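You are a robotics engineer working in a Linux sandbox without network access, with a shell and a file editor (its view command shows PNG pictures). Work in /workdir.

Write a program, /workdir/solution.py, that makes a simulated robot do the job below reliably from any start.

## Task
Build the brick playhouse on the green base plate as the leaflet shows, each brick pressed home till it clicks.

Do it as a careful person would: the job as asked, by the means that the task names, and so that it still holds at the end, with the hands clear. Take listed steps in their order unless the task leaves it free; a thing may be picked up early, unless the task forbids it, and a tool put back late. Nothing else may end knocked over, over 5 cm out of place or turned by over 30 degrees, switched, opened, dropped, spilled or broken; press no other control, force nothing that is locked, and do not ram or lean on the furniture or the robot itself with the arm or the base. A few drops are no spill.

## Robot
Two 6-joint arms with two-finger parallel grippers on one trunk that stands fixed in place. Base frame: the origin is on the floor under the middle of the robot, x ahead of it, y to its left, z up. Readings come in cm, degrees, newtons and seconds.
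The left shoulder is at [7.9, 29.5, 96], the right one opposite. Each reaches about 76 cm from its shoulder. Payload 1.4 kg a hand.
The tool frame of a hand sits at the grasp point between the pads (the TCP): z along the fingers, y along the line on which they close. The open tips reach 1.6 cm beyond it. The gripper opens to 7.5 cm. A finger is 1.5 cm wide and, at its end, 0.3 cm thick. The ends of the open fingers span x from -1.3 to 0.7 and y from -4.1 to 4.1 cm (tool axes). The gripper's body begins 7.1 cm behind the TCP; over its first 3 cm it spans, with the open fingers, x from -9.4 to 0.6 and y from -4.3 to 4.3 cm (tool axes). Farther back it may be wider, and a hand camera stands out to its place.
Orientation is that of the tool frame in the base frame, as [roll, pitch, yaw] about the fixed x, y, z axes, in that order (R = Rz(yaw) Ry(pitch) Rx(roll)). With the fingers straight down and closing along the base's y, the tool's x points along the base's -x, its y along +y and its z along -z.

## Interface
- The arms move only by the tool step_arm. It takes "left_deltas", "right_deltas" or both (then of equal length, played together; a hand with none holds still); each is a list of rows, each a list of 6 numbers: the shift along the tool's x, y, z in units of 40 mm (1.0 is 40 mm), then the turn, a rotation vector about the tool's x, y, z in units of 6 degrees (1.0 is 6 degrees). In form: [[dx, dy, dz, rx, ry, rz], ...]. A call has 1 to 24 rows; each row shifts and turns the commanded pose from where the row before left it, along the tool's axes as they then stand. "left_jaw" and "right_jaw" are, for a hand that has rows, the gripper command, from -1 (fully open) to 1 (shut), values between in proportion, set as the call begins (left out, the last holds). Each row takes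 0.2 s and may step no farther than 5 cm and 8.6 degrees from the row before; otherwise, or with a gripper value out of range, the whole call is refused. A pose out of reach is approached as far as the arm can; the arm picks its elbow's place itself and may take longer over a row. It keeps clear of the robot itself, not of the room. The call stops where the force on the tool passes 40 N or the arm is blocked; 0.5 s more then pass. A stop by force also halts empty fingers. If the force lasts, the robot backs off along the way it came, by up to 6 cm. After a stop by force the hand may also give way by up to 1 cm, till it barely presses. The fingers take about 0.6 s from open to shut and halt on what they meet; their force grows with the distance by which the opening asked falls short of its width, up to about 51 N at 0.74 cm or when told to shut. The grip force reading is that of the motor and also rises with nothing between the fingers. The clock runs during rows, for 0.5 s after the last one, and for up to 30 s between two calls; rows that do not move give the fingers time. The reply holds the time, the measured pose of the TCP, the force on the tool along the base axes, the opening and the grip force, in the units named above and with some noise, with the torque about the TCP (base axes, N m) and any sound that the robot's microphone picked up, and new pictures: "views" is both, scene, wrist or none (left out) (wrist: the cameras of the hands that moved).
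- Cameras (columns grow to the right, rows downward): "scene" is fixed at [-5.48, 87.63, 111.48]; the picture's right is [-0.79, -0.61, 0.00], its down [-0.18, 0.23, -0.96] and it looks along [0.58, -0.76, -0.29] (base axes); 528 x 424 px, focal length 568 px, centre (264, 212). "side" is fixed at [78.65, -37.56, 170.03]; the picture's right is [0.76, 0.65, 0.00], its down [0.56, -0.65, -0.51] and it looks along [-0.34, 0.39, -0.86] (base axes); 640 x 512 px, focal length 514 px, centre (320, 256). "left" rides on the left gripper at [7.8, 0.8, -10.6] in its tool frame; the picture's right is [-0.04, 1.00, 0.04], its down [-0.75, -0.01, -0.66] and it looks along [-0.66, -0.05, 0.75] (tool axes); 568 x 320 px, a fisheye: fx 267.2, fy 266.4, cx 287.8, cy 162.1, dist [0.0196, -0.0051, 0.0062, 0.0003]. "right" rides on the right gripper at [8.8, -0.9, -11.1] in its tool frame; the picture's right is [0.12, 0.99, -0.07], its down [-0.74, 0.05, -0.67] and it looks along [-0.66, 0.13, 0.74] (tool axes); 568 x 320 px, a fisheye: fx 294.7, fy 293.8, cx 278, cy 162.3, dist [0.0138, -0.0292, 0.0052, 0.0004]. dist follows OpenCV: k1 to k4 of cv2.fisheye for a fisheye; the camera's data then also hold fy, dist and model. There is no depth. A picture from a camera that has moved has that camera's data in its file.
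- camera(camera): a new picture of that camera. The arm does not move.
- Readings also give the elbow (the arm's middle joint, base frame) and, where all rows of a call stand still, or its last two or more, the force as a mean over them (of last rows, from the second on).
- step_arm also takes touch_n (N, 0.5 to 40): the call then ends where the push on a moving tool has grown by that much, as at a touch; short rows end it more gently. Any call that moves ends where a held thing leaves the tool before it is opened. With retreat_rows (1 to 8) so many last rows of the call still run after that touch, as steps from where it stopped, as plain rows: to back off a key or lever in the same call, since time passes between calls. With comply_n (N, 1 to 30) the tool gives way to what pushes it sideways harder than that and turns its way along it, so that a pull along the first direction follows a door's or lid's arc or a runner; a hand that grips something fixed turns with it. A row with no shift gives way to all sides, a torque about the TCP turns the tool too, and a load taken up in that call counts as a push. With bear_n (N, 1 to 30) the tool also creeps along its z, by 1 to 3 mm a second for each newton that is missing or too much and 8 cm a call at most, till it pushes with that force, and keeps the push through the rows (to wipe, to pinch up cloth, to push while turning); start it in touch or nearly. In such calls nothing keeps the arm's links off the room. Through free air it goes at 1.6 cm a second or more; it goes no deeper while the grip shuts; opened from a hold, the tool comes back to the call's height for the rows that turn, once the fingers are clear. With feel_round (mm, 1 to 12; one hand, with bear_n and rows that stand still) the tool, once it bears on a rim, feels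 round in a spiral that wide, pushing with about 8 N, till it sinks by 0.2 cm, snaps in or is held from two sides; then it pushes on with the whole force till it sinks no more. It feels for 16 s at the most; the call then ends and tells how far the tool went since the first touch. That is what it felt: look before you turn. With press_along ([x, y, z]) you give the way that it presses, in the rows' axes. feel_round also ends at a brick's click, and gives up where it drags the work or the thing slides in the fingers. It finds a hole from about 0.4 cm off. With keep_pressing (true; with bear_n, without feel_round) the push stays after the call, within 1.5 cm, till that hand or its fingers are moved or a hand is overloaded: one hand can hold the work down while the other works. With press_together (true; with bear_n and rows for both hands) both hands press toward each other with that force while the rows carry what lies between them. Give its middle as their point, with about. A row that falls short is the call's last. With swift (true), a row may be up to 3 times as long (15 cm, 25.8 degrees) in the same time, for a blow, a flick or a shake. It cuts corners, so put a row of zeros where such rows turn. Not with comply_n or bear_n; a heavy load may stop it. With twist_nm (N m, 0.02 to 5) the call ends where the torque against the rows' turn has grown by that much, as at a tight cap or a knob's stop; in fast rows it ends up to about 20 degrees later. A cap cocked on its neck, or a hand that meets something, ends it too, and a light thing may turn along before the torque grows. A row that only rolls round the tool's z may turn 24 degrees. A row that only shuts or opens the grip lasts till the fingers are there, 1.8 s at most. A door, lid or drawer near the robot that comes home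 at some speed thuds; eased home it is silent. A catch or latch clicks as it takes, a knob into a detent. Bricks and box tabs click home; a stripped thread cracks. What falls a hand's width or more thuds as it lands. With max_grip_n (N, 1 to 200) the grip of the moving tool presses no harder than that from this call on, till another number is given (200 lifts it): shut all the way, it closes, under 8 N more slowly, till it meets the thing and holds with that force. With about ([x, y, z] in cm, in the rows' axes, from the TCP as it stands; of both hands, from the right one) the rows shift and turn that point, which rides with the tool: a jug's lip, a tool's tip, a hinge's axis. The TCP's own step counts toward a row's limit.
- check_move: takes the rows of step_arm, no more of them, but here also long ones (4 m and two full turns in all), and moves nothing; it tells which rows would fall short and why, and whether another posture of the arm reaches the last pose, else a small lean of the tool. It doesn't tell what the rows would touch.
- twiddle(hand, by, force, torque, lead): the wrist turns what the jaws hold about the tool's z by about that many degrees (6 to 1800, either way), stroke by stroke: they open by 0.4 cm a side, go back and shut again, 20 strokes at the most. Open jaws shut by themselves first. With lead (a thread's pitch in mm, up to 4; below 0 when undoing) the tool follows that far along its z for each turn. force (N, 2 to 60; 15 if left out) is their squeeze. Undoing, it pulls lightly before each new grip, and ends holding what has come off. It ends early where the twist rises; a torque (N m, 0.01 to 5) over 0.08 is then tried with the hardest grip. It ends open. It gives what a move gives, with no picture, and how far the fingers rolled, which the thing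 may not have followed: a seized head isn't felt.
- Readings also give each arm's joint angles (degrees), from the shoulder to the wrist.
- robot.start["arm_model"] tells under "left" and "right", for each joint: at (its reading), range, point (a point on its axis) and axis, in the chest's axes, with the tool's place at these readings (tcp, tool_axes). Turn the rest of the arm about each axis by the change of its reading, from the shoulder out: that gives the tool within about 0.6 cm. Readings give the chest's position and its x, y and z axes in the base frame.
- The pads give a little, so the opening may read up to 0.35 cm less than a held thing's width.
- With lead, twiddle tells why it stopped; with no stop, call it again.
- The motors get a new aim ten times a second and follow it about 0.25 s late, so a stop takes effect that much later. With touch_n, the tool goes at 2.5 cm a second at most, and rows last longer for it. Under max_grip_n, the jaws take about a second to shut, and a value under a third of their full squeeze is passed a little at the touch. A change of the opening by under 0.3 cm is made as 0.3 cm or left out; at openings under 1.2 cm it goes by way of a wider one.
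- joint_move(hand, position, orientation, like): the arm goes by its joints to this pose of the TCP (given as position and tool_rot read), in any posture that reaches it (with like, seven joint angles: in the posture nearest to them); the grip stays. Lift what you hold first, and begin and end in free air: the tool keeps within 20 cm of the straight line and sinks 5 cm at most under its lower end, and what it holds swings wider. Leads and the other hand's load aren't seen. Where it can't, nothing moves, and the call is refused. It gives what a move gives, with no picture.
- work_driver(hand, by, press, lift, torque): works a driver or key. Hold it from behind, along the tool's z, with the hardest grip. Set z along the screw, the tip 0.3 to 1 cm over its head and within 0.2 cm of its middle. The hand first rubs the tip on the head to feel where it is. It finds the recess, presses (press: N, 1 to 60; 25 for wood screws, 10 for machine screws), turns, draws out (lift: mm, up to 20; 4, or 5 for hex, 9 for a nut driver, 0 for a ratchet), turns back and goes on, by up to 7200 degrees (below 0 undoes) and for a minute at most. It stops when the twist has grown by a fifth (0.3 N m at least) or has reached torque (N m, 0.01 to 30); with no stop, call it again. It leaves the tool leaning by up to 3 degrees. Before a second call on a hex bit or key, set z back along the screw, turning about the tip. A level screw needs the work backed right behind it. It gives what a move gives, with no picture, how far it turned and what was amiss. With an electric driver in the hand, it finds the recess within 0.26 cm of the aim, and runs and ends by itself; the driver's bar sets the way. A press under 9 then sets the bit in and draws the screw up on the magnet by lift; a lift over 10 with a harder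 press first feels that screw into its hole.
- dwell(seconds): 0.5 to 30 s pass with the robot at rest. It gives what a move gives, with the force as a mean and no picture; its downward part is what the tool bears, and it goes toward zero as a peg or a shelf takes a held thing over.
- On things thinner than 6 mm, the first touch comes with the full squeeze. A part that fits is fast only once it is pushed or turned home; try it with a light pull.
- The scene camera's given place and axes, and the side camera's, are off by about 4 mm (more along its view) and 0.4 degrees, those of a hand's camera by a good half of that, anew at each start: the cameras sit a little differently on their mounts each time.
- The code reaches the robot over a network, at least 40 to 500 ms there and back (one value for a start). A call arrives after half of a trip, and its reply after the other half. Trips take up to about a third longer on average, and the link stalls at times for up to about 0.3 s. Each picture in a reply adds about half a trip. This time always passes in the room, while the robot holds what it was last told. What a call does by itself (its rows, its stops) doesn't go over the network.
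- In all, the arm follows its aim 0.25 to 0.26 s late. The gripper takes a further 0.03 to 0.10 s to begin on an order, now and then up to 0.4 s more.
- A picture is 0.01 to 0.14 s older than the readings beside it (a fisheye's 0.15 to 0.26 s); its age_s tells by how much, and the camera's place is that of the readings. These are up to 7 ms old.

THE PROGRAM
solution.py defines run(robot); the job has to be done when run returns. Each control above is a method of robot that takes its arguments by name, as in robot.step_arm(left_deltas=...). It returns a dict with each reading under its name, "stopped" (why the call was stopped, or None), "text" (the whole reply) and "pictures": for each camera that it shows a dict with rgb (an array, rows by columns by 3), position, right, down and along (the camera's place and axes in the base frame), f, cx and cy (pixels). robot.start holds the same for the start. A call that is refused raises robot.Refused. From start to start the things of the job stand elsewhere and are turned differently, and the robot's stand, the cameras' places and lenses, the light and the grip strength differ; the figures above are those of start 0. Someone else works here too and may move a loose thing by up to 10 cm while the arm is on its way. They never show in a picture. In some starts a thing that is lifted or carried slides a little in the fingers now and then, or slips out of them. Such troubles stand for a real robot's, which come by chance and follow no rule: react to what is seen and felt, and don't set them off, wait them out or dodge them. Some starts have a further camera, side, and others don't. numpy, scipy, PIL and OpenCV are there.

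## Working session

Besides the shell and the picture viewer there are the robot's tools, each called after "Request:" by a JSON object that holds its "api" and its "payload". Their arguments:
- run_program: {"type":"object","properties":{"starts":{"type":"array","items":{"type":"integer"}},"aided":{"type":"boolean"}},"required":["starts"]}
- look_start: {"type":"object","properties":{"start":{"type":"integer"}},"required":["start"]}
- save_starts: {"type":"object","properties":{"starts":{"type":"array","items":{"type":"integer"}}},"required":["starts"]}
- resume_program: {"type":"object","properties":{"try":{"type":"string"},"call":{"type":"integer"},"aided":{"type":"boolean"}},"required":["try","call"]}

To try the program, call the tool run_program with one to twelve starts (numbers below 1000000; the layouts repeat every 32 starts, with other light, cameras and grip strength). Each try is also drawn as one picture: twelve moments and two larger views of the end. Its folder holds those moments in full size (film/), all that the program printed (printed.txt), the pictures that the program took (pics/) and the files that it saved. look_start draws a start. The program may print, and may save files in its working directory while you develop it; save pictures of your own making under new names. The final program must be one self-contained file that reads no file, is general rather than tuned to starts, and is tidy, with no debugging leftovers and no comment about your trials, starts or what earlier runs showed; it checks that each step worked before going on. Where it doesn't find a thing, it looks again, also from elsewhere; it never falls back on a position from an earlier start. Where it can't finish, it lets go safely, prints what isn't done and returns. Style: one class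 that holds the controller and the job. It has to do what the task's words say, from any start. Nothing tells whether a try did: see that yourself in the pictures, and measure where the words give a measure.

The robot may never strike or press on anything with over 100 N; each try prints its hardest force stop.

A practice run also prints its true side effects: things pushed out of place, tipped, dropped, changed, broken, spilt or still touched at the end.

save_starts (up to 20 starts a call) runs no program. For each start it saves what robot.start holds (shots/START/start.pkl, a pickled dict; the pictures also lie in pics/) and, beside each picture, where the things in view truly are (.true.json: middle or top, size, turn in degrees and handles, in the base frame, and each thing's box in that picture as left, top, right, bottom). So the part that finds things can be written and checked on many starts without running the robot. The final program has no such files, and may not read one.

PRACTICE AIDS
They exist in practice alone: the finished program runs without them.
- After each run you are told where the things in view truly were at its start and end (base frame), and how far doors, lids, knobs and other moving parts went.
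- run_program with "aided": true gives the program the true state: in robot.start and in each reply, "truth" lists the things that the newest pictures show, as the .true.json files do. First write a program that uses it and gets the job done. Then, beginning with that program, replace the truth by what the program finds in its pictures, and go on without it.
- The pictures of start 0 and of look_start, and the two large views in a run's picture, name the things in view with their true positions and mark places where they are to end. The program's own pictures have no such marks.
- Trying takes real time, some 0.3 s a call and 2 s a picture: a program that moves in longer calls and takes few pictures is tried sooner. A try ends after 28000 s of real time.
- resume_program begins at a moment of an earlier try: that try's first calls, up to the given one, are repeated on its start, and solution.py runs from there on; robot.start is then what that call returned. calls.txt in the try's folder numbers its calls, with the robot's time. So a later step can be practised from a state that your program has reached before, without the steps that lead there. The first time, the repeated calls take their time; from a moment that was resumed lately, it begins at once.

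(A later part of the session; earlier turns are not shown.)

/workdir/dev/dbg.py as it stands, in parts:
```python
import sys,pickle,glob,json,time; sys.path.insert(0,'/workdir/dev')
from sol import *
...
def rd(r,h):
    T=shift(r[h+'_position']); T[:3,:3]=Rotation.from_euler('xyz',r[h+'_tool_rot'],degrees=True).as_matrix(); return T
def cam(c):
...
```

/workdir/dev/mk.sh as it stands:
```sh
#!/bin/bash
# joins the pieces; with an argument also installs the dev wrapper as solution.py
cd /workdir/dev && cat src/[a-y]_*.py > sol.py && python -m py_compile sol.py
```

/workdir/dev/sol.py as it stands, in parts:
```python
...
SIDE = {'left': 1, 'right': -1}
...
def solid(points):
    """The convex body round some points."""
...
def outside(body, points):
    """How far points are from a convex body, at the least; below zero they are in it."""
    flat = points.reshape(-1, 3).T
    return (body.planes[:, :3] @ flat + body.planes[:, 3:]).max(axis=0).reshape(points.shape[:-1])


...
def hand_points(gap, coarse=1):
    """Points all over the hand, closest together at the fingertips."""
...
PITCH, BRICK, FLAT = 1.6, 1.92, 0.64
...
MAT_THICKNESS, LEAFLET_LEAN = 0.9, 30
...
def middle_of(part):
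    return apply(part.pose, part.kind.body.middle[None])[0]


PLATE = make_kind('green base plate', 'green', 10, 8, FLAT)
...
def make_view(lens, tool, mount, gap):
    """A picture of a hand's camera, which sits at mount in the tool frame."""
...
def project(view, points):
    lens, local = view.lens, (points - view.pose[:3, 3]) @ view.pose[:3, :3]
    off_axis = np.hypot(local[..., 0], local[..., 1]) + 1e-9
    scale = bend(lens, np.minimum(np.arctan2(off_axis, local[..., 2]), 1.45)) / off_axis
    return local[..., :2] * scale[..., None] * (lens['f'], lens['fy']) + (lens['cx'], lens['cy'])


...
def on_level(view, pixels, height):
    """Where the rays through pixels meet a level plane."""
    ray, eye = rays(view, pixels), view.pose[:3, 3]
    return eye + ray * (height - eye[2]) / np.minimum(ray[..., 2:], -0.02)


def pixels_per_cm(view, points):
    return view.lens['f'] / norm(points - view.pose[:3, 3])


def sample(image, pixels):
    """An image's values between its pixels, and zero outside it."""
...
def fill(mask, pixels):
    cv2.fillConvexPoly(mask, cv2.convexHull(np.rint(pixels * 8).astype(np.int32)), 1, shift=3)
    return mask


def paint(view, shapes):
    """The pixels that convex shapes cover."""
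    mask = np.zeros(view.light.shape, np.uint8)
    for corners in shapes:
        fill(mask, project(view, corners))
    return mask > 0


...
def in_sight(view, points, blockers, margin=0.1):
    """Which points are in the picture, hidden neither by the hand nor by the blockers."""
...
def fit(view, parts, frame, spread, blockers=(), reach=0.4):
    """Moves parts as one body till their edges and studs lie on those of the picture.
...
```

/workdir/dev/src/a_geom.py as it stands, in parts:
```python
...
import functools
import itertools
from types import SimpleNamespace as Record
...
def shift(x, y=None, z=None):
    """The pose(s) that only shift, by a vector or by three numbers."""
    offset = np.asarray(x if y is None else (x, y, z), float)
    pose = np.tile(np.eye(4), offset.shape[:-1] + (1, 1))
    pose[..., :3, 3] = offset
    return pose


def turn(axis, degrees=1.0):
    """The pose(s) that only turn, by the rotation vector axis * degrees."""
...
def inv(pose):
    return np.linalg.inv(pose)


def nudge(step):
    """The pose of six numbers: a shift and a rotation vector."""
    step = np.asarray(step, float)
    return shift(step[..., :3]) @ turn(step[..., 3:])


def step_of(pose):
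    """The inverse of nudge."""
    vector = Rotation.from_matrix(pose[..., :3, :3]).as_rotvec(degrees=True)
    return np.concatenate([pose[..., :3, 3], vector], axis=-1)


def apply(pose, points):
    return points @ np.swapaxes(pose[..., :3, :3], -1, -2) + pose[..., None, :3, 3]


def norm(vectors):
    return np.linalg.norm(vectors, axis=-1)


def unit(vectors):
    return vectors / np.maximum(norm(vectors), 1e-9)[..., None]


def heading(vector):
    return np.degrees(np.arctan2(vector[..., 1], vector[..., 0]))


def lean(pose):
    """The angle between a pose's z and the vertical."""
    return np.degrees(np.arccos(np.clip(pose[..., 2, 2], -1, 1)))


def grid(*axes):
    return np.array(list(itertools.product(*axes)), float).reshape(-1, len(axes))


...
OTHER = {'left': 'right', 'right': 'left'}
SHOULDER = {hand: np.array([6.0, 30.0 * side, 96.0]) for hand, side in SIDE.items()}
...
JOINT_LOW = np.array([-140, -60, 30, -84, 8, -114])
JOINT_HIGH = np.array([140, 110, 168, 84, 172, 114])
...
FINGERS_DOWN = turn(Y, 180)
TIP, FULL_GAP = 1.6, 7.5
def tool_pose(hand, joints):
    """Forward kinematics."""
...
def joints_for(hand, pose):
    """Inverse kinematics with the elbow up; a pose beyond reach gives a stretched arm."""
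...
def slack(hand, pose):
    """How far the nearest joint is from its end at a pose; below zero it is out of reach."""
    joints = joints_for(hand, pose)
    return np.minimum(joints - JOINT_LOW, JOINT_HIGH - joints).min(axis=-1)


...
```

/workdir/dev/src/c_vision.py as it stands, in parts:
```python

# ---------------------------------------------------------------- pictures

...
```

View /workdir/v/a.png

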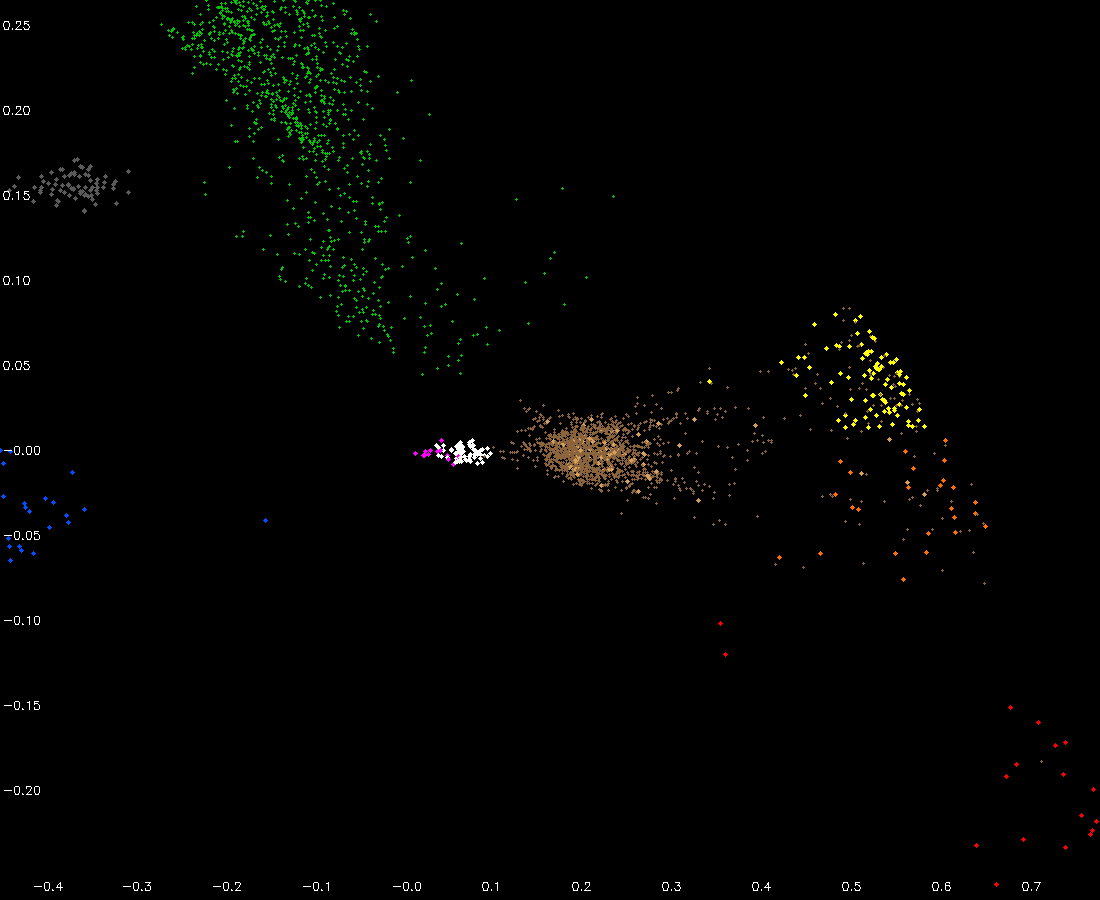

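```bash
cd /workdir && df -h . /tmp | cat; du -sh runs; ls runs/008_start5/pics | head -12; head -12 runs/008_start5/calls.txt | cut -c1-200; python - <<'E'
import sys; sys.path.insert(0,'/workdir/dev')
from dbg import *
P={h:[] for h in SIDE}
for s in list(range(36)):
    st=pickle.load(open(f'/workdir/shots/{s}/start.pkl','rb'))
    for h in SIDE: P[h].append(np.r_[st[h+'_position'],joints_for(h,rd(st,h))])
for h in SIDE: print(h,np.min(P[h],0),np.max(P[h],0))
print(np.min(np.array(P['left'])[:,1]-np.array(P['right'])[:,1]))
print(repr(list(st['pictures']['left']['right'])),list(st['pictures']['left']['position']))
E
```

```text
Filesystem      Size  Used Avail Use% Mounted on
/dev/vda        252G  1.9G   80G   3% /
/dev/vda        252G  1.9G   80G   3% /
225M	runs
000_left.json
000_left.png
000_right.json
000_right.png
000_scene.json
000_scene.png
000_side.json
000_side.png
004_left.json
004_left.png
005_left.json
005_left.png
1 2.5 s step_arm
2 5.9 s step_arm
3 7.8 s step_arm
4 9.1 s step_arm
5 11.1 s step_arm
6 12.8 s step_arm
7 16.1 s step_arm
8 18.1 s step_arm
9 19.4 s step_arm
10 20.9 s step_arm
11 21.4 s camera
12 23.1 s step_arm
left [ 22.95   5.74  95.51 -42.76   3.99  79.19  70.07  89.45 -42.66] [ 34.72  54.57 102.64  43.98  23.75 104.59  87.25  90.76  43.88]
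right [ 22.3  -50.3   95.45 -44.12   3.42  80.79  71.51  89.59 -44.02] [ 35.93  -5.47 103.11  44.41  22.21 103.25  86.8   90.81  44.21]
21.3
[np.float64(0.038), np.float64(0.9991), np.float64(-0.0171)] [np.float64(18.23), np.float64(8.33), np.float64(109.98)]
```

```bash
cd /workdir/dev && cat >> src/a_geom.py <<'E'


# What an arm's readings leave out, and how large each may be: turns about the wrist, the pitch axis and
# the vertical; a shift; a roll of the tool; the shift and turn of the camera on its bracket.
ERROR_SPREAD = np.array([3, 3, 3, 0.4, 0.4, 0.4, 3, 0.12, 0.12, 0.18, 0.25, 0.25, 0.25])


def true_pose(hand, reading, errors):
    """Where the tool really is when it reads as it does."""
    q = np.moveaxis(joints_for(hand, reading), -1, 0)
    swing = turn(Z, -SIDE[hand] * q[0])
    wrist = swing @ turn(Y, q[1] + q[2] + q[3] - 180)
    twist = wrist[..., :3, 0] * errors[0] + swing[..., :3, 1:3] @ errors[1:3]
    pose = turn(twist) @ reading @ turn(Z, errors[6])
    pose[..., :3, 3] = reading[..., :3, 3] + swing[..., :3, :3] @ errors[3:6]
    return pose


def reading_for(hand, pose, errors):
    """The inverse of true_pose."""
    reading = pose
    for _ in range(3):
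        reading = reading @ inv(true_pose(hand, reading, errors)) @ pose
    return reading


def arm_errors(sightings, guess):
    """The errors of both arms with which the plate, as sighted, lies level and keeps still."""
    hands = np.array([sighting.hand for sighting in sightings])
    readings, mounts, plates = (np.array([getattr(sighting, name) for sighting in sightings])
                                for name in ('reading', 'mount', 'plate'))
    noise = np.maximum(norm(plates[:, :3, 3]) / 22, 1)[:, None]

    def misfit(numbers):
        poses = np.empty_like(plates)
        for hand, errors in zip(SIDE, numbers.reshape(2, -1)):
            own = hands == hand
            if own.any():
                poses[own] = true_pose(hand, readings[own], errors) @ mounts[own] @ nudge(errors[7:]) @ plates[own]
        moves = step_of(inv(poses) @ np.roll(poses, -1, axis=0))[:, [0, 1, 5]] / (0.1, 0.1, 0.3)
        level = np.c_[poses[:, :2, 2] / 0.003, (poses[:, 2, 3] - poses[:, 2, 3].mean()) / 0.08] / noise
        moves = (moves / np.maximum(noise, np.roll(noise, -1)))[:-1]
        softened = [rows / np.sqrt(1 + norm(rows)[:, None] / 2) for rows in (moves, level)]
        return np.r_[np.vstack(softened).ravel(), numbers / np.tile(ERROR_SPREAD, 2)]

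    best = least_squares(misfit, np.concatenate([guess[hand] for hand in SIDE]), max_nfev=25)
    return dict(zip(SIDE, best.x.reshape(2, -1)))
E
cat > src/d_find.py <<'E'


# ---------------------------------------------------------------- finding the plate and the mat

def green_in(view):
    return view.tint[..., 1] - view.tint[..., ::2].max(axis=2) > 0.055


def dark_in(view):
    return (view.tint[..., 0] - view.tint[..., 2] < 0.05) & (view.light < 330)


def slide_onto(view, evidence, kind, poses, reach):
    """Slides each pose sideways to where its outline holds the most evidence; the best come first."""
    middles = apply(poses, kind.body.middle[None])[:, 0]
    cells_per_cm = min(4.5, 24 / kind.body.radius)
    centre, cell = project(view, middles[0]), pixels_per_cm(view, middles[0]) / cells_per_cm
    outlines = (project(view, apply(poses, kind.body.corners)) - centre) / cell
    half, slide = int(np.abs(outlines).max()) + 2, int(reach * cells_per_cm)
    steps = np.arange(-half - slide, half + slide + 1) * cell
    patch = sample(evidence, centre + np.stack(np.meshgrid(steps, steps), axis=-1))
    gains, offsets = [], []
    for outline in outlines:
        template = fill(np.zeros((2 * half + 1,) * 2, np.float32), outline - 0.45 * unit(outline) + half)
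        _, gain, _, at = cv2.minMaxLoc(cv2.matchTemplate(patch, template, cv2.TM_CCORR))
        gains.append(gain / cells_per_cm ** 2)
        offsets.append((np.array(at) - slide) * cell)
    moved = on_level(view, project(view, middles) + offsets, middles[:, 2:])
    order = np.argsort(gains)[::-1]
    return (shift(moved - middles) @ poses)[order], np.array(gains)[order]


def standing(pose, seats):
    """The plate at a pose, and the parts in their seats on it."""
    return [Record(kind=PLATE, pose=pose)] + [Record(kind=s.kind, pose=pose @ s.pose) for s in seats]


def fit_plate(view, pose, seats, spread, blockers, reach):
    """The plate's pose near a guess, and the number of its studs that bear it out."""
    green, studs = green_in(view), 0
    evidence = (2 * green - 1).astype(np.float32)
    lattice = grid((np.arange(14) - 6.5) * PITCH, (np.arange(12) - 5.5) * PITCH, [FLAT])
    for _ in range(3):
        plate, *house = standing(pose, seats)
        result = fit(view, [plate], pose, spread, [*house, *blockers], reach)
        if result is None:
            break
        pose, reach = result.motion @ pose, 0.45
        places = apply(pose, lattice)
        seen = sample(evidence, project(view, places)) * in_sight(view, places, [*standing(pose, seats)[1:], *blockers])
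        cover = np.lib.stride_tricks.sliding_window_view(seen.reshape(14, 12), (10, 8)).sum(axis=(2, 3))
        slips = grid(range(-2, 3), range(-2, 3), [0])
        slip = slips[(cover.ravel() - 1.5 * norm(slips)).argmax()]
        if not slip.any() and norm(result.step[:3]) < 0.4 and (result.studs > 0.25).sum() > 0.65 * len(result.studs):
            studs = (result.studs > 0.25).sum()
            break
        pose = pose @ shift(slip * PITCH)
    return pose, studs


def search_plate(view, level, yaw, seats, spread, blockers):
    """Like fit_plate, but anywhere in the picture; of the plate's two ways round, the one nearer to yaw."""
    green = green_in(view)
    known = view.open & ~paint(view, [apply(part.pose, part.kind.hull.corners) for part in blockers])
    evidence = (np.where(green, 1, np.where(dark_in(view), -1, -0.3)) * known).astype(np.float32)
    _, _, stats, centres = cv2.connectedComponentsWithStats((green & known).view(np.uint8))
    best = None, 0
    for blob in 1 + np.argsort(-stats[1:, cv2.CC_STAT_AREA])[:2]:
        place = on_level(view, centres[blob], level)
        if stats[blob, cv2.CC_STAT_AREA] > 500 and pixels_per_cm(view, place) > 3.5:
            for reach in (8, 2):
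                poses = shift(place) @ turn(Z, yaw + np.arange(-90, 90, 4))
                poses, _ = slide_onto(view, evidence, PLATE, poses, reach)
                place = poses[0, :3, 3]
            for pose in poses[:3]:
                best = max(best, fit_plate(view, pose, seats, spread, blockers, 1.5), key=lambda found: found[1])
                if best[1] >= 40:
                    return best
    return best


def mat_in(views, plate):
    """The dark rectangle that the plate lies on; its x points away from the robot."""
    cell = 0.5
    places = np.stack(np.meshgrid(np.arange(8, 100, cell), np.arange(-80, 80, cell), plate[2, 3]), axis=-1)[:, :, 0]
    votes = np.zeros(places.shape[:2])
    for view in views:
        evidence = ((2 * (dark_in(view) | green_in(view)) - 1) * view.open).astype(np.float32)
        scale = pixels_per_cm(view, places)
        votes += sample(evidence, project(view, places)) * scale ** 2 * (scale > 4)
    dark = ndimage.binary_opening(ndimage.binary_fill_holes(votes > 0), np.ones((7, 7)))
    labels, _ = ndimage.label(dark | (outside(PLATE.body, apply(inv(plate), places + 0.3 * Z)) < 0))
    own = labels == labels.flat[norm(places - plate[:3, 3]).argmin()]
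    centre, size, angle = cv2.minAreaRect(places[own][:, :2].astype(np.float32))
    quarters = round(angle / 90)
    return Record(pose=shift(*centre, plate[2, 3]) @ turn(Z, angle - 90 * quarters), half=np.roll(size, quarters) / 2)


def off_mat(mat, points):
    """How far points are beyond the mat's edge; below zero they are over it."""
    local = (points - mat.pose[:3, 3]) @ mat.pose[:3, :2]
    return np.maximum(np.abs(local[..., 0]) - mat.half[0], np.abs(local[..., 1]) - mat.half[1])


def off_leaflet(mat, points):
    """How far points are from where the leaflet may stand, leaning back behind the mat."""
    x, y, z = np.moveaxis((points - mat.pose[:3, 3]) @ mat.pose[:3, :3], -1, 0)
    angle = np.radians(LEAFLET_LEAN)
    return np.maximum((mat.half[0] + 0.8 - x) * np.cos(angle) + z * np.sin(angle), np.abs(y) - 0.9 * mat.half[1])
E
cat > src/f_plan.py <<'E'


# ---------------------------------------------------------------- keeping clear

TRUNK = solid(grid((-20, 14), (-42, 42), (80, 100)))


def room_clearance(mat, points):
    """How far points are from the mat, the table, the leaflet and the robot's trunk."""
    height = points[..., 2] - mat.pose[2, 3]
    ground = np.minimum(height + MAT_THICKNESS, np.maximum(height, off_mat(mat, points)))
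    return np.minimum(ground, np.minimum(off_leaflet(mat, points), outside(TRUNK, points)))


def part_clearance(parts, points, limit=3.0):
    """How far points are from the nearest of the parts, up to a limit."""
    flat = points.reshape(-1, 3)
    least = np.full(len(flat), limit)
    low = np.flatnonzero(flat[:, 2] < max([middle_of(p)[2] + p.kind.hull.radius + limit for p in parts], default=0))
    for part in parts:
        near = low[norm(flat[low] - middle_of(part)) < part.kind.hull.radius + limit]
        least[near] = np.minimum(least[near], outside(part.kind.hull, apply(inv(part.pose), flat[near])))
    return least.reshape(points.shape[:-1])


def joint_path(hand, poses):
    """Poses along the way through the given ones, with each joint turning evenly between them."""
    joints = np.clip(joints_for(hand, np.array(poses)), JOINT_LOW - 3, JOINT_HIGH + 3)
    path = [joints[:1]]
    for a, b in zip(joints, joints[1:]):
        count = int((np.abs(b - a) / (4, 5, 5, 7, 7, 7)).max()) + 1
        path.append(np.linspace(a, b, count + 1)[1:])
    return tool_pose(hand, np.vstack(path))


def raised(hand, pose, height, inwards):
    """The pose at no less than a height, drawn towards the shoulder till it is in reach."""
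    back = unit((SHOULDER[hand] - pose[:3, 3]) * (1, 1, 0))
    poses = shift(np.outer(inwards + np.arange(0, 24.0), back) + max(height - pose[2, 3], 0) * Z) @ pose
    return poses[np.argmax(np.minimum(slack(hand, poses), 0))]


def routes(hand, start, goal):
    """Ways from start to goal: the direct one, and others that go up, across and down."""
    yield joint_path(hand, [start, goal])
    low, high = sorted((start[2, 3], goal[2, 3]))
    for height, inwards in itertools.product((low + 4, high, high + 3, high + 7, high + 12, high + 18), (0, 8)):
        yield joint_path(hand, [start, raised(hand, start, min(height, start[2, 3] + 5), 0),
                                raised(hand, start, height, inwards), raised(hand, goal, height, inwards),
                                raised(hand, goal, min(height, goal[2, 3] + 5), 0), goal])


def rows_through(poses, stride):
    """The rows of step_arm that lead from the first pose through the others."""
    rows, pose = [], poses[0]
    for goal in poses[1:]:
        step = step_of(inv(pose) @ goal)
        count = int(max(norm(step[:3]) / stride, norm(step[3:]) / 8.3)) + 1
        stages = pose @ nudge(np.outer(np.arange(count + 1) / count, step))
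        rows += (step_of(inv(stages[:-1]) @ stages[1:]) / (4, 4, 4, 6, 6, 6)).tolist()
        pose = goal
    return rows
E
cat > src/k_moves.py <<'E'


# ---------------------------------------------------------------- the controller and the job

PARKED = {hand: shift(24, 50 * side, 101) @ turn(Z, 45 * side) @ FINGERS_DOWN for hand, side in SIDE.items()}
STILL = [0.0] * 6


class Builder:
    """Finds the bricks with the hands' cameras and presses them onto the plate in the leaflet's order.

    A step that went wrong raises RuntimeError; whoever can try it another way catches that.
    """

    def __init__(self, robot):
        self.robot, self.reply, self.sounds = robot, robot.start, []
        self.aim = {hand: self.reading(hand) for hand in SIDE}
        self.mount = {hand: inv(self.reading(hand)) @ self.camera_reading(hand) for hand in SIDE}
        self.errors = {hand: np.zeros(len(ERROR_SPREAD)) for hand in SIDE}
        self.sightings, self.palette, self.parked = [], {}, set()
        self.plate = self.mat = self.held = None
        self.built, self.loose = [], []

    # ------------------------------------------------------------ readings

    def reading(self, hand):
        pose = shift(self.reply[hand + '_position'])
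        pose[:3, :3] = Rotation.from_euler('xyz', self.reply[hand + '_tool_rot'], degrees=True).as_matrix()
        return pose

    def camera_reading(self, hand):
        lens = self.reply['pictures'][hand]
        pose = shift(lens['position'])
        pose[:3, :3] = Rotation.from_matrix(np.transpose([lens['right'], lens['down'], lens['along']])).as_matrix()
        return pose

    def tool(self, hand):
        return true_pose(hand, self.reading(hand), self.errors[hand])

    def gap(self, hand):
        return self.reply[hand + '_finger_gap']

    def house(self):
        return [] if self.plate is None else standing(self.plate, self.built)

    def carried(self):
        held = self.held
        return [Record(kind=held.kind, pose=self.tool(held.hand) @ held.pose)] if held else []

    # ------------------------------------------------------------ moving

    def play(self, hand, aims, stride=4.0, gap=None, pause=0, **options):
        """Leads the commanded pose through the aims. Tells whether the arm went all the way."""
        rows = rows_through([self.aim[hand], *aims], stride) + [STILL] * pause
        if gap is not None:
            options[hand + '_jaw'] = float(np.clip(1 - 2 * gap / FULL_GAP, -1, 1))
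        self.parked.discard(hand)
        for first in range(0, len(rows), 24):
            self.reply = self.robot.step_arm(**{hand + '_deltas': rows[first:first + 24]}, **options)
            self.sounds += re.findall('click|pop', str(self.reply.get('heard')))
            if self.reply['stopped'] or 'out of reach' in self.reply['text']:
                self.aim[hand] = self.reading(hand)
                return False
        self.aim[hand] = aims[-1] if len(aims) else self.aim[hand]
        return True

    def follow(self, hand, poses, **options):
        """Moves the tool through true poses."""
        if not self.play(hand, reading_for(hand, np.array(poses), self.errors[hand]), **options):
            raise RuntimeError(f'the {hand} arm was stopped: {self.reply["stopped"] or "out of reach"}')

    def clearance(self, points, ignore=None):
        parts = [part for part in self.house() + self.loose if part is not ignore]
        return np.minimum(room_clearance(self.mat, points), part_clearance(parts, points))

    def travel(self, hand, goal, gap=None):
        """Goes to a pose by the shortest way that keeps the hand and its load well clear of things."""
        if goal is not PARKED[hand]:
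            self.park(OTHER[hand])
        points = hand_points(round(max(gap or 0, self.gap(hand))), 2)
        if self.held and self.held.hand == hand:
            points = np.vstack([points, apply(self.held.pose, self.held.kind.edges[::3, 0])])
        best = None
        for path in routes(hand, self.tool(hand), goal):
            room = self.clearance(apply(path, points)).min(axis=1) if self.mat else np.full(len(path), 3.0)
            cost = (norm(np.diff(path[:, :3, 3], axis=0)).sum() + 10 * (np.maximum(2.5 - room, 0) ** 2).sum()
                    + 1000 * max(min(room[0], room[-1], 1.2) - room.min(), 0))
            if best is None or cost < best.cost:
                best = Record(cost=cost, path=path, room=room)
            if room.min() > 2.5:
                break
        if best.room.min() < min(best.room[0], best.room[-1], 0.5) - 0.3:
            raise RuntimeError(f'there is no clear way for the {hand} arm')
        self.follow(hand, best.path[1:], gap=gap)

    def park(self, hand):
        if hand not in self.parked:
            self.travel(hand, PARKED[hand])
            self.parked.add(hand)
E
cat > src/l_look.py <<'E'

    # ------------------------------------------------------------ looking

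    def picture(self, hand):
        """Takes a picture with the arm at rest, and brings the plate's place up to date from it."""
        self.play(hand, [], pause=1, views='wrist')
        view = make_view(self.reply['pictures'][hand], self.tool(hand),
                         self.mount[hand] @ nudge(self.errors[hand][7:]), self.gap(hand))
        view.hand, view.reading = hand, self.camera_reading(hand) @ inv(self.mount[hand])
        self.locate(view)
        view.plate_studs = self.track_plate(view)
        return view

    def locate(self, view):
        errors = self.errors[view.hand]
        view.tool = true_pose(view.hand, view.reading, errors)
        view.pose = view.tool @ self.mount[view.hand] @ nudge(errors[7:])

    def track_plate(self, view):
        """Finds the plate in a picture. Gives the number of its studs that were seen."""
        known = sum(sighting.hand == view.hand for sighting in self.sightings) >= 3
        spread = (0.6, 0.6, 0.3, 0.6, 0.6, 3) if known else (2, 2, 2, 4, 4, 5)
        blockers = self.loose + self.carried()
        if self.plate is None:
            pose, studs = search_plate(view, SHOULDER[view.hand][2] - 21, 0, [], spread, [])
        else:
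            pose, studs = fit_plate(view, self.plate, self.built, spread, blockers, 0.55)
            if studs < 12:
                pose, studs = search_plate(view, self.plate[2, 3], heading(self.plate[:3, 0]),
                                           self.built, spread, blockers)
                studs *= studs >= 20
        if studs:
            view.plate = inv(view.pose) @ pose
            self.plate = shift(pose[:3, 3]) @ turn(Z, heading(pose[:3, 0]))
        return studs

    def calibrate(self, view):
        """Learns the arms' errors a little better from a good sight of the plate."""
        self.sightings.append(Record(hand=view.hand, reading=view.reading, mount=self.mount[view.hand],
                                     plate=view.plate))
        self.errors = arm_errors(self.sightings, self.errors)
        self.locate(view)
        pose = view.pose @ view.plate
        self.plate = shift(pose[:3, 3]) @ turn(Z, heading(pose[:3, 0]))

    def look_at(self, point, distance, yaw=0, hand=None):
        """Takes a picture of a point from about that far, with the hand turned by about yaw."""
        hand = hand or ('left' if point[1] > 0 else 'right')
        pitches, rolls, yaws, stretch = grid(range(-20, 61, 10), (-20, 0, 20), range(-105, 106, 15),
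                                             (0.85, 1, 1.15, 1.3, 1.5, 1.8, 2.2)).T
        poses = (turn(Z, heading(point - SHOULDER[hand])) @ turn(Y, -pitches) @ turn(X, rolls)
                 @ turn(Z, yaws) @ FINGERS_DOWN)
        cameras = poses @ self.mount[hand] @ turn(X, 15)
        poses = shift(point - cameras[:, :3, 3] - cameras[:, :3, 2] * (distance * stretch)[:, None]) @ poses
        cost = (3 * np.abs(stretch - 1) + ((180 - lean(cameras)) / 35) ** 2 + np.abs(yaws - yaw) / 40
                + np.hypot(pitches, 2 * rolls) / 60)
        usable = np.flatnonzero(slack(hand, poses) > 4)
        room = self.clearance(apply(poses[usable], hand_points(4, 2)))
        height = poses[usable, 2, 3] - self.mat.pose[2, 3]
        usable = usable[(room.min(axis=1) > 2.5) & (height > (6 if self.palette else 10))]
        if not len(usable):
            raise RuntimeError(f'the {hand} hand cannot look there')
        self.travel(hand, poses[usable[cost[usable].argmin()]], gap=None if self.held else FULL_GAP)
        return self.picture(hand)

    def find_plate(self):
        """Looks over the table from above the robot's edge of it till the plate is seen."""
        for (x, y, z, pitch), hand in itertools.product(
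                ((30, 12, 98, 0), (34, 0, 96, 15), (34, 30, 96, 10), (24, 5, 98, -15), (44, 15, 96, 20)), SIDE):
            self.travel(hand, shift(x, y * SIDE[hand], z) @ turn(Y, -pitch) @ FINGERS_DOWN, gap=FULL_GAP)
            view = self.picture(hand)
            if view.plate_studs >= 25:
                return view
        raise RuntimeError('the base plate is not to be seen')

    def survey(self):
        """Learns the arms' errors from the plate, then maps the mat and the bricks round it."""
        views = [self.find_plate()]
        self.calibrate(views[0])
        self.mat = Record(pose=shift(self.plate[:3, 3]), half=np.array([7, 70]))
        for hand in (views[0].hand, OTHER[views[0].hand]):
            for distance, yaw in ((28, 0), (22, 75), (20, 0), (22, -75), (30, -30), (25, 40), (33, 10), (25, -50)):
                if sum(sighting.hand == hand for sighting in self.sightings) < 5:
                    view = self.look_at(self.plate[:3, 3], distance, yaw, hand)
                    if view.plate_studs >= 25:
                        views.append(view)
                        self.calibrate(view)
        for view in views:
            self.locate(view)
        side = SIDE[views[-1].hand]
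        for x, y in ((-0.7, 0.3), (-0.7, 0.9), (0.5, 0.9), (0.5, 0.3), (0.5, -0.3), (0.5, -0.9), (-0.7, -0.9), (-0.7, -0.3)):
            self.mat = mat_in(views, self.plate)
            views.append(self.look_at((self.mat.pose @ shift(*(self.mat.half * (x, y * side)), 0))[:3, 3], 28))
        self.mat = mat_in(views, self.plate)
        return views
E
sed -i 's/^import itertools/import itertools\nimport re/' src/a_geom.py; ./mk.sh
cat > wrap.py <<'E'
"""dev wrapper: logs every picture and call"""
import sys,pickle,time,os,traceback,copy
import numpy as np, cv2
cv2.setNumThreads(1)
np.set_printoptions(precision=2, suppress=True, linewidth=190)
def slim(parts): return [dict({k:v for k,v in vars(p).items() if k!='kind'},kind=p.kind.name) for p in parts]
def make(sol):
    class Dev(sol.Builder):
        n=0; pics=0
        def play(s,hand,aims,**k):
            r=super().play(hand,aims,**k)
            if not r: print('   !! stopped',s.reply['stopped'],s.reply['text'][-200:] if not s.reply['stopped'] else '')
            return r
        def state(s): return dict(errors=s.errors,plate=s.plate,mat=s.mat,built=len(s.built),loose=slim(s.loose),held=s.held and slim([s.held])[0],mount=s.mount,palette=s.palette,aim=s.aim,parked=s.parked,sightings=s.sightings)
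        def picture(s,hand):
            st=copy.deepcopy(s.state())
            v=super().picture(hand)
            with open('views.pkl','ab') as f: pickle.dump(dict(i=s.pics,call=s.robot.n,hand=hand,reply=s.reply,before=st,plate=s.plate,studs=v.plate_studs),f)
            v.i=s.pics; s.pics+=1
            return v
    return Dev
class Count:
    def __init__(s,robot): s.r=robot; s.n=0; s.start=robot.start; s.Refused=robot.Refused
    def __getattr__(s,name):
        def f(**k):
            s.n+=1; return getattr(s.r,name)(**k)
        return f
E
cat > ../solution.py <<'E'
import sys; sys.path.insert(0,'/workdir/dev')
import sol, wrap, pickle, time
def run(robot):
    b=wrap.make(sol)(wrap.Count(robot))
    b.park('left'); b.park('right')
    v=b.survey()
    pickle.dump(b.state(),open('state.pkl','wb'))
    print([int(x.plate_studs) for x in v],b.pics,b.robot.n,b.reply['time'],time.process_time())
    print(b.mat.pose[:3,3],sol.heading(b.mat.pose[:3,0]),b.mat.half,b.plate[:3,3])
    print(b.errors)
E
```

```text
(no output)
```

Request:
{"api": "run_program", "payload": {"starts": [6,19,26], "aided": true}}

```text
start 6: the program ran to its end; ended at 103 s after 44 calls; force stops 0; side effects: none; picture: runs/012_start6/film.png
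truly, at the start (base frame, cm): green base plate middle [65.6, -12.5, 76.1], turned -78.0 degrees; yellow two-by-three brick middle [64.6, 33.5, 76.5], turned -40.0 degrees; yellow two-by-three brick middle [62.9, 17.8, 76.8], turned 95.0 degrees; yellow one-by-two brick middle [54.9, 27.1, 76.8], turned -139.0 degrees; grey two-by-two building tile middle [57.8, -32.6, 75.9], turned 88.0 degrees; blue one-by-two brick middle [60.7, 30.8, 76.8], turned -67.0 degrees; blue one-by-two brick middle [43.5, -10.1, 76.8], turned -96.0 degrees; yellow one-by-six brick middle [40.9, -39.1, 76.8], turned -169.0 degrees; red round brick middle [58.1, -38.5, 76.8], turned -96.0 degrees; yellow one-by-six brick middle [48.2, -26.7, 76.8], turned -100.0 degrees; white one-by-two window frame middle [49.1, 19.2, 77.7], turned 48.0 degrees; white one-by-two window frame middle [51.9, -25.9, 77.7], turned -95.0 degrees; white three-by-six building plate middle [44.3, -1.2, 76.1], turned -169.0 degrees; yellow two-by-three brick middle [42.1, -27.3, 76.8], turned -33.0 degrees; orange two-by-three sloped brick middle [63.0, -46.9, 76.8], turned 31.0 degrees; orange two-by-three sloped brick middle [44.6, -53.0, 76.3], turned -171.0 degrees
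truly, at the end (base frame, cm): green base plate middle [65.6, -12.5, 76.1], turned -78.0 degrees; yellow two-by-three brick middle [64.6, 33.5, 76.5], turned -40.0 degrees; yellow two-by-three brick middle [62.9, 17.8, 76.8], turned 95.0 degrees; yellow one-by-two brick middle [54.9, 27.1, 76.8], turned -139.0 degrees; grey two-by-two building tile middle [57.8, -32.6, 75.9], turned 88.0 degrees; blue one-by-two brick middle [60.7, 30.8, 76.8], turned -67.0 degrees; blue one-by-two brick middle [43.5, -10.1, 76.8], turned -96.0 degrees; yellow one-by-six brick middle [40.9, -39.1, 76.8], turned -169.0 degrees; red round brick middle [58.1, -38.5, 76.8], turned -96.0 degrees; yellow one-by-six brick middle [48.2, -26.7, 76.8], turned -100.0 degrees; white one-by-two window frame middle [49.1, 19.2, 77.7], turned 48.0 degrees; white one-by-two window frame middle [51.9, -25.9, 77.7], turned -95.0 degrees; white three-by-six building plate middle [44.3, -1.2, 76.1], turned -169.0 degrees; yellow two-by-three brick middle [42.1, -27.3, 76.8], turned -33.0 degrees; orange two-by-three sloped brick middle [63.0, -46.9, 76.8], turned 31.0 degrees; orange two-by-three sloped brick middle [44.6, -53.0, 76.3], turned -171.0 degrees
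[61, 74, 75, 73, 76, 65, 78, 77, 78, 79, 57, 57, 55, 0, 74, 13, 44, 49] 19 44 102.6 4.828735779
[58.87 -9.69 74.83] -3.9909057617187496 [16.34 42.  ] [ 65.35 -12.73  74.83]
{'left': array([ 2.09,  1.  , -0.43,  0.16, -0.17, -0.24, -1.09, -0.08,  0.01,  0.04, -0.13, -0.19, -0.11]), 'right': array([-1.9 , -0.38,  1.54, -0.25, -0.08,  0.24, -1.86, -0.11, -0.1 , -0.32, -0.03, -0.01,  0.08])}

start 19: the program ran to its end; ended at 87 s after 40 calls; force stops 0; side effects: none; picture: runs/012_start19/film.png
truly, at the start (base frame, cm): green base plate middle [40.8, 8.7, 75.0], turned 157.0 degrees; yellow two-by-three brick middle [55.3, 22.8, 75.6], turned 110.0 degrees; yellow two-by-three brick middle [48.3, 38.3, 75.6], turned -83.0 degrees; yellow one-by-two brick middle [29.0, 49.0, 75.6], turned -31.0 degrees; grey two-by-two building tile middle [53.9, -24.2, 74.7], turned 86.0 degrees; blue one-by-two brick middle [36.2, 44.9, 75.6], turned -109.0 degrees; blue one-by-two brick middle [36.1, 31.1, 75.6], turned -113.0 degrees; yellow one-by-six brick middle [32.7, -23.4, 74.3], turned 120.0 degrees; red round brick middle [30.5, 23.8, 75.6], turned -177.0 degrees; yellow one-by-six brick middle [39.9, -12.5, 75.6], turned 24.0 degrees; white one-by-two window frame middle [30.4, 39.8, 76.6], turned 106.0 degrees; white one-by-two window frame middle [26.6, 32.0, 74.3], turned -108.0 degrees; white three-by-six building plate middle [45.5, 27.5, 75.0], turned -133.0 degrees; yellow two-by-three brick middle [32.0, -13.9, 75.1], turned -53.0 degrees; orange two-by-three sloped brick middle [47.1, 48.3, 75.6], turned -28.0 degrees; orange two-by-three sloped brick middle [55.2, -4.0, 75.6], turned 113.0 degrees
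truly, at the end (base frame, cm): green base plate middle [40.8, 8.7, 75.0], turned 157.0 degrees; yellow two-by-three brick middle [55.3, 22.8, 75.6], turned 110.0 degrees; yellow two-by-three brick middle [48.3, 38.3, 75.6], turned -83.0 degrees; yellow one-by-two brick middle [29.0, 49.0, 75.6], turned -31.0 degrees; grey two-by-two building tile middle [53.9, -24.2, 74.7], turned 86.0 degrees; blue one-by-two brick middle [36.2, 44.9, 75.6], turned -109.0 degrees; blue one-by-two brick middle [36.1, 31.1, 75.6], turned -113.0 degrees; yellow one-by-six brick middle [32.7, -23.4, 74.3], turned 120.0 degrees; red round brick middle [30.5, 23.8, 75.6], turned -177.0 degrees; yellow one-by-six brick middle [39.9, -12.5, 75.6], turned 24.0 degrees; white one-by-two window frame middle [30.4, 39.8, 76.6], turned 106.0 degrees; white one-by-two window frame middle [26.6, 32.0, 74.3], turned -108.0 degrees; white three-by-six building plate middle [45.5, 27.5, 75.0], turned -133.0 degrees; yellow two-by-three brick middle [32.0, -13.9, 75.1], turned -53.0 degrees; orange two-by-three sloped brick middle [47.1, 48.3, 75.6], turned -28.0 degrees; orange two-by-three sloped brick middle [55.2, -4.0, 75.6], turned 113.0 degrees
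[78, 78, 79, 71, 77, 80, 74, 75, 72, 77, 56, 33, 0, 45, 40, 0, 0, 54] 18 40 86.8 4.036207357
[47.12  9.92 74.79] 7.253194808959961 [16.43 42.1 ] [40.56  9.06 74.79]
{'left': array([ 2.19,  0.25,  0.19, -0.25,  0.27,  0.14, -0.04,  0.07,  0.01, -0.02,  0.01,  0.09,  0.01]), 'right': array([ 0.45,  1.99,  0.22, -0.27, -0.19, -0.14, -0.37,  0.07,  0.  ,  0.03, -0.03,  0.04, -0.03])}

start 26: the program ran to its end; ended at 89 s after 40 calls; force stops 0; side effects: none; picture: runs/012_start26/film.png
truly, at the start (base frame, cm): green base plate middle [40.7, -0.2, 75.2], turned -98.0 degrees; yellow two-by-three brick middle [41.5, -16.5, 75.8], turned -51.0 degrees; yellow two-by-three brick middle [26.6, 33.6, 75.8], turned -92.0 degrees; yellow one-by-two brick middle [36.2, 49.4, 74.9], turned -43.0 degrees; grey two-by-two building tile middle [46.3, -21.0, 75.0], turned 54.0 degrees; blue one-by-two brick middle [38.8, 38.7, 75.8], turned -125.0 degrees; blue one-by-two brick middle [28.6, 20.3, 75.8], turned 110.0 degrees; yellow one-by-six brick middle [22.6, -23.1, 75.8], turned -38.0 degrees; red round brick middle [45.6, -26.9, 75.8], turned 147.0 degrees; yellow one-by-six brick middle [20.5, -13.2, 74.9], turned -102.0 degrees; white one-by-two window frame middle [30.7, 28.6, 76.8], turned 107.0 degrees; white one-by-two window frame middle [21.3, 14.1, 75.9], turned -58.0 degrees; white three-by-six building plate middle [34.7, 21.2, 75.2], turned -102.0 degrees; yellow two-by-three brick middle [28.0, -34.6, 75.8], turned -93.0 degrees; orange two-by-three sloped brick middle [44.6, 32.7, 75.8], turned -132.0 degrees; orange two-by-three sloped brick middle [18.4, -31.0, 75.4], turned 139.0 degrees
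truly, at the end (base frame, cm): green base plate middle [40.7, -0.2, 75.2], turned -98.0 degrees; yellow two-by-three brick middle [41.5, -16.5, 75.8], turned -51.0 degrees; yellow two-by-three brick middle [26.6, 33.6, 75.8], turned -92.0 degrees; yellow one-by-two brick middle [36.2, 49.4, 74.9], turned -43.0 degrees; grey two-by-two building tile middle [46.3, -21.0, 75.0], turned 54.0 degrees; blue one-by-two brick middle [38.8, 38.7, 75.8], turned -125.0 degrees; blue one-by-two brick middle [28.6, 20.3, 75.8], turned 110.0 degrees; yellow one-by-six brick middle [22.6, -23.1, 75.8], turned -38.0 degrees; red round brick middle [45.6, -26.9, 75.8], turned 147.0 degrees; yellow one-by-six brick middle [20.5, -13.2, 74.9], turned -102.0 degrees; white one-by-two window frame middle [30.7, 28.6, 76.8], turned 107.0 degrees; white one-by-two window frame middle [21.3, 14.1, 75.9], turned -58.0 degrees; white three-by-six building plate middle [34.7, 21.2, 75.2], turned -102.0 degrees; yellow two-by-three brick middle [28.0, -34.6, 75.8], turned -93.0 degrees; orange two-by-three sloped brick middle [44.6, 32.7, 75.8], turned -132.0 degrees; orange two-by-three sloped brick middle [18.4, -31.0, 75.4], turned 139.0 degrees
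[66, 75, 77, 74, 75, 74, 72, 70, 74, 76, 68, 61, 15, 79, 79, 0, 35, 59] 18 40 89.0 3.709333763
[39.26  1.59 74.55] -5.088264465332031 [16.29 42.14] [40.22 -0.39 74.55]
{'left': array([ 1.35,  1.93, -0.48, -0.  ,  0.14,  0.04,  0.64,  0.1 ,  0.04,  0.07, -0.14,  0.13,  0.02]), 'right': array([ 0.12, -2.29, -0.62, -0.23,  0.16, -0.04,  0.29,  0.2 ,  0.07,  0.18, -0.08,  0.21,  0.  ])}
```

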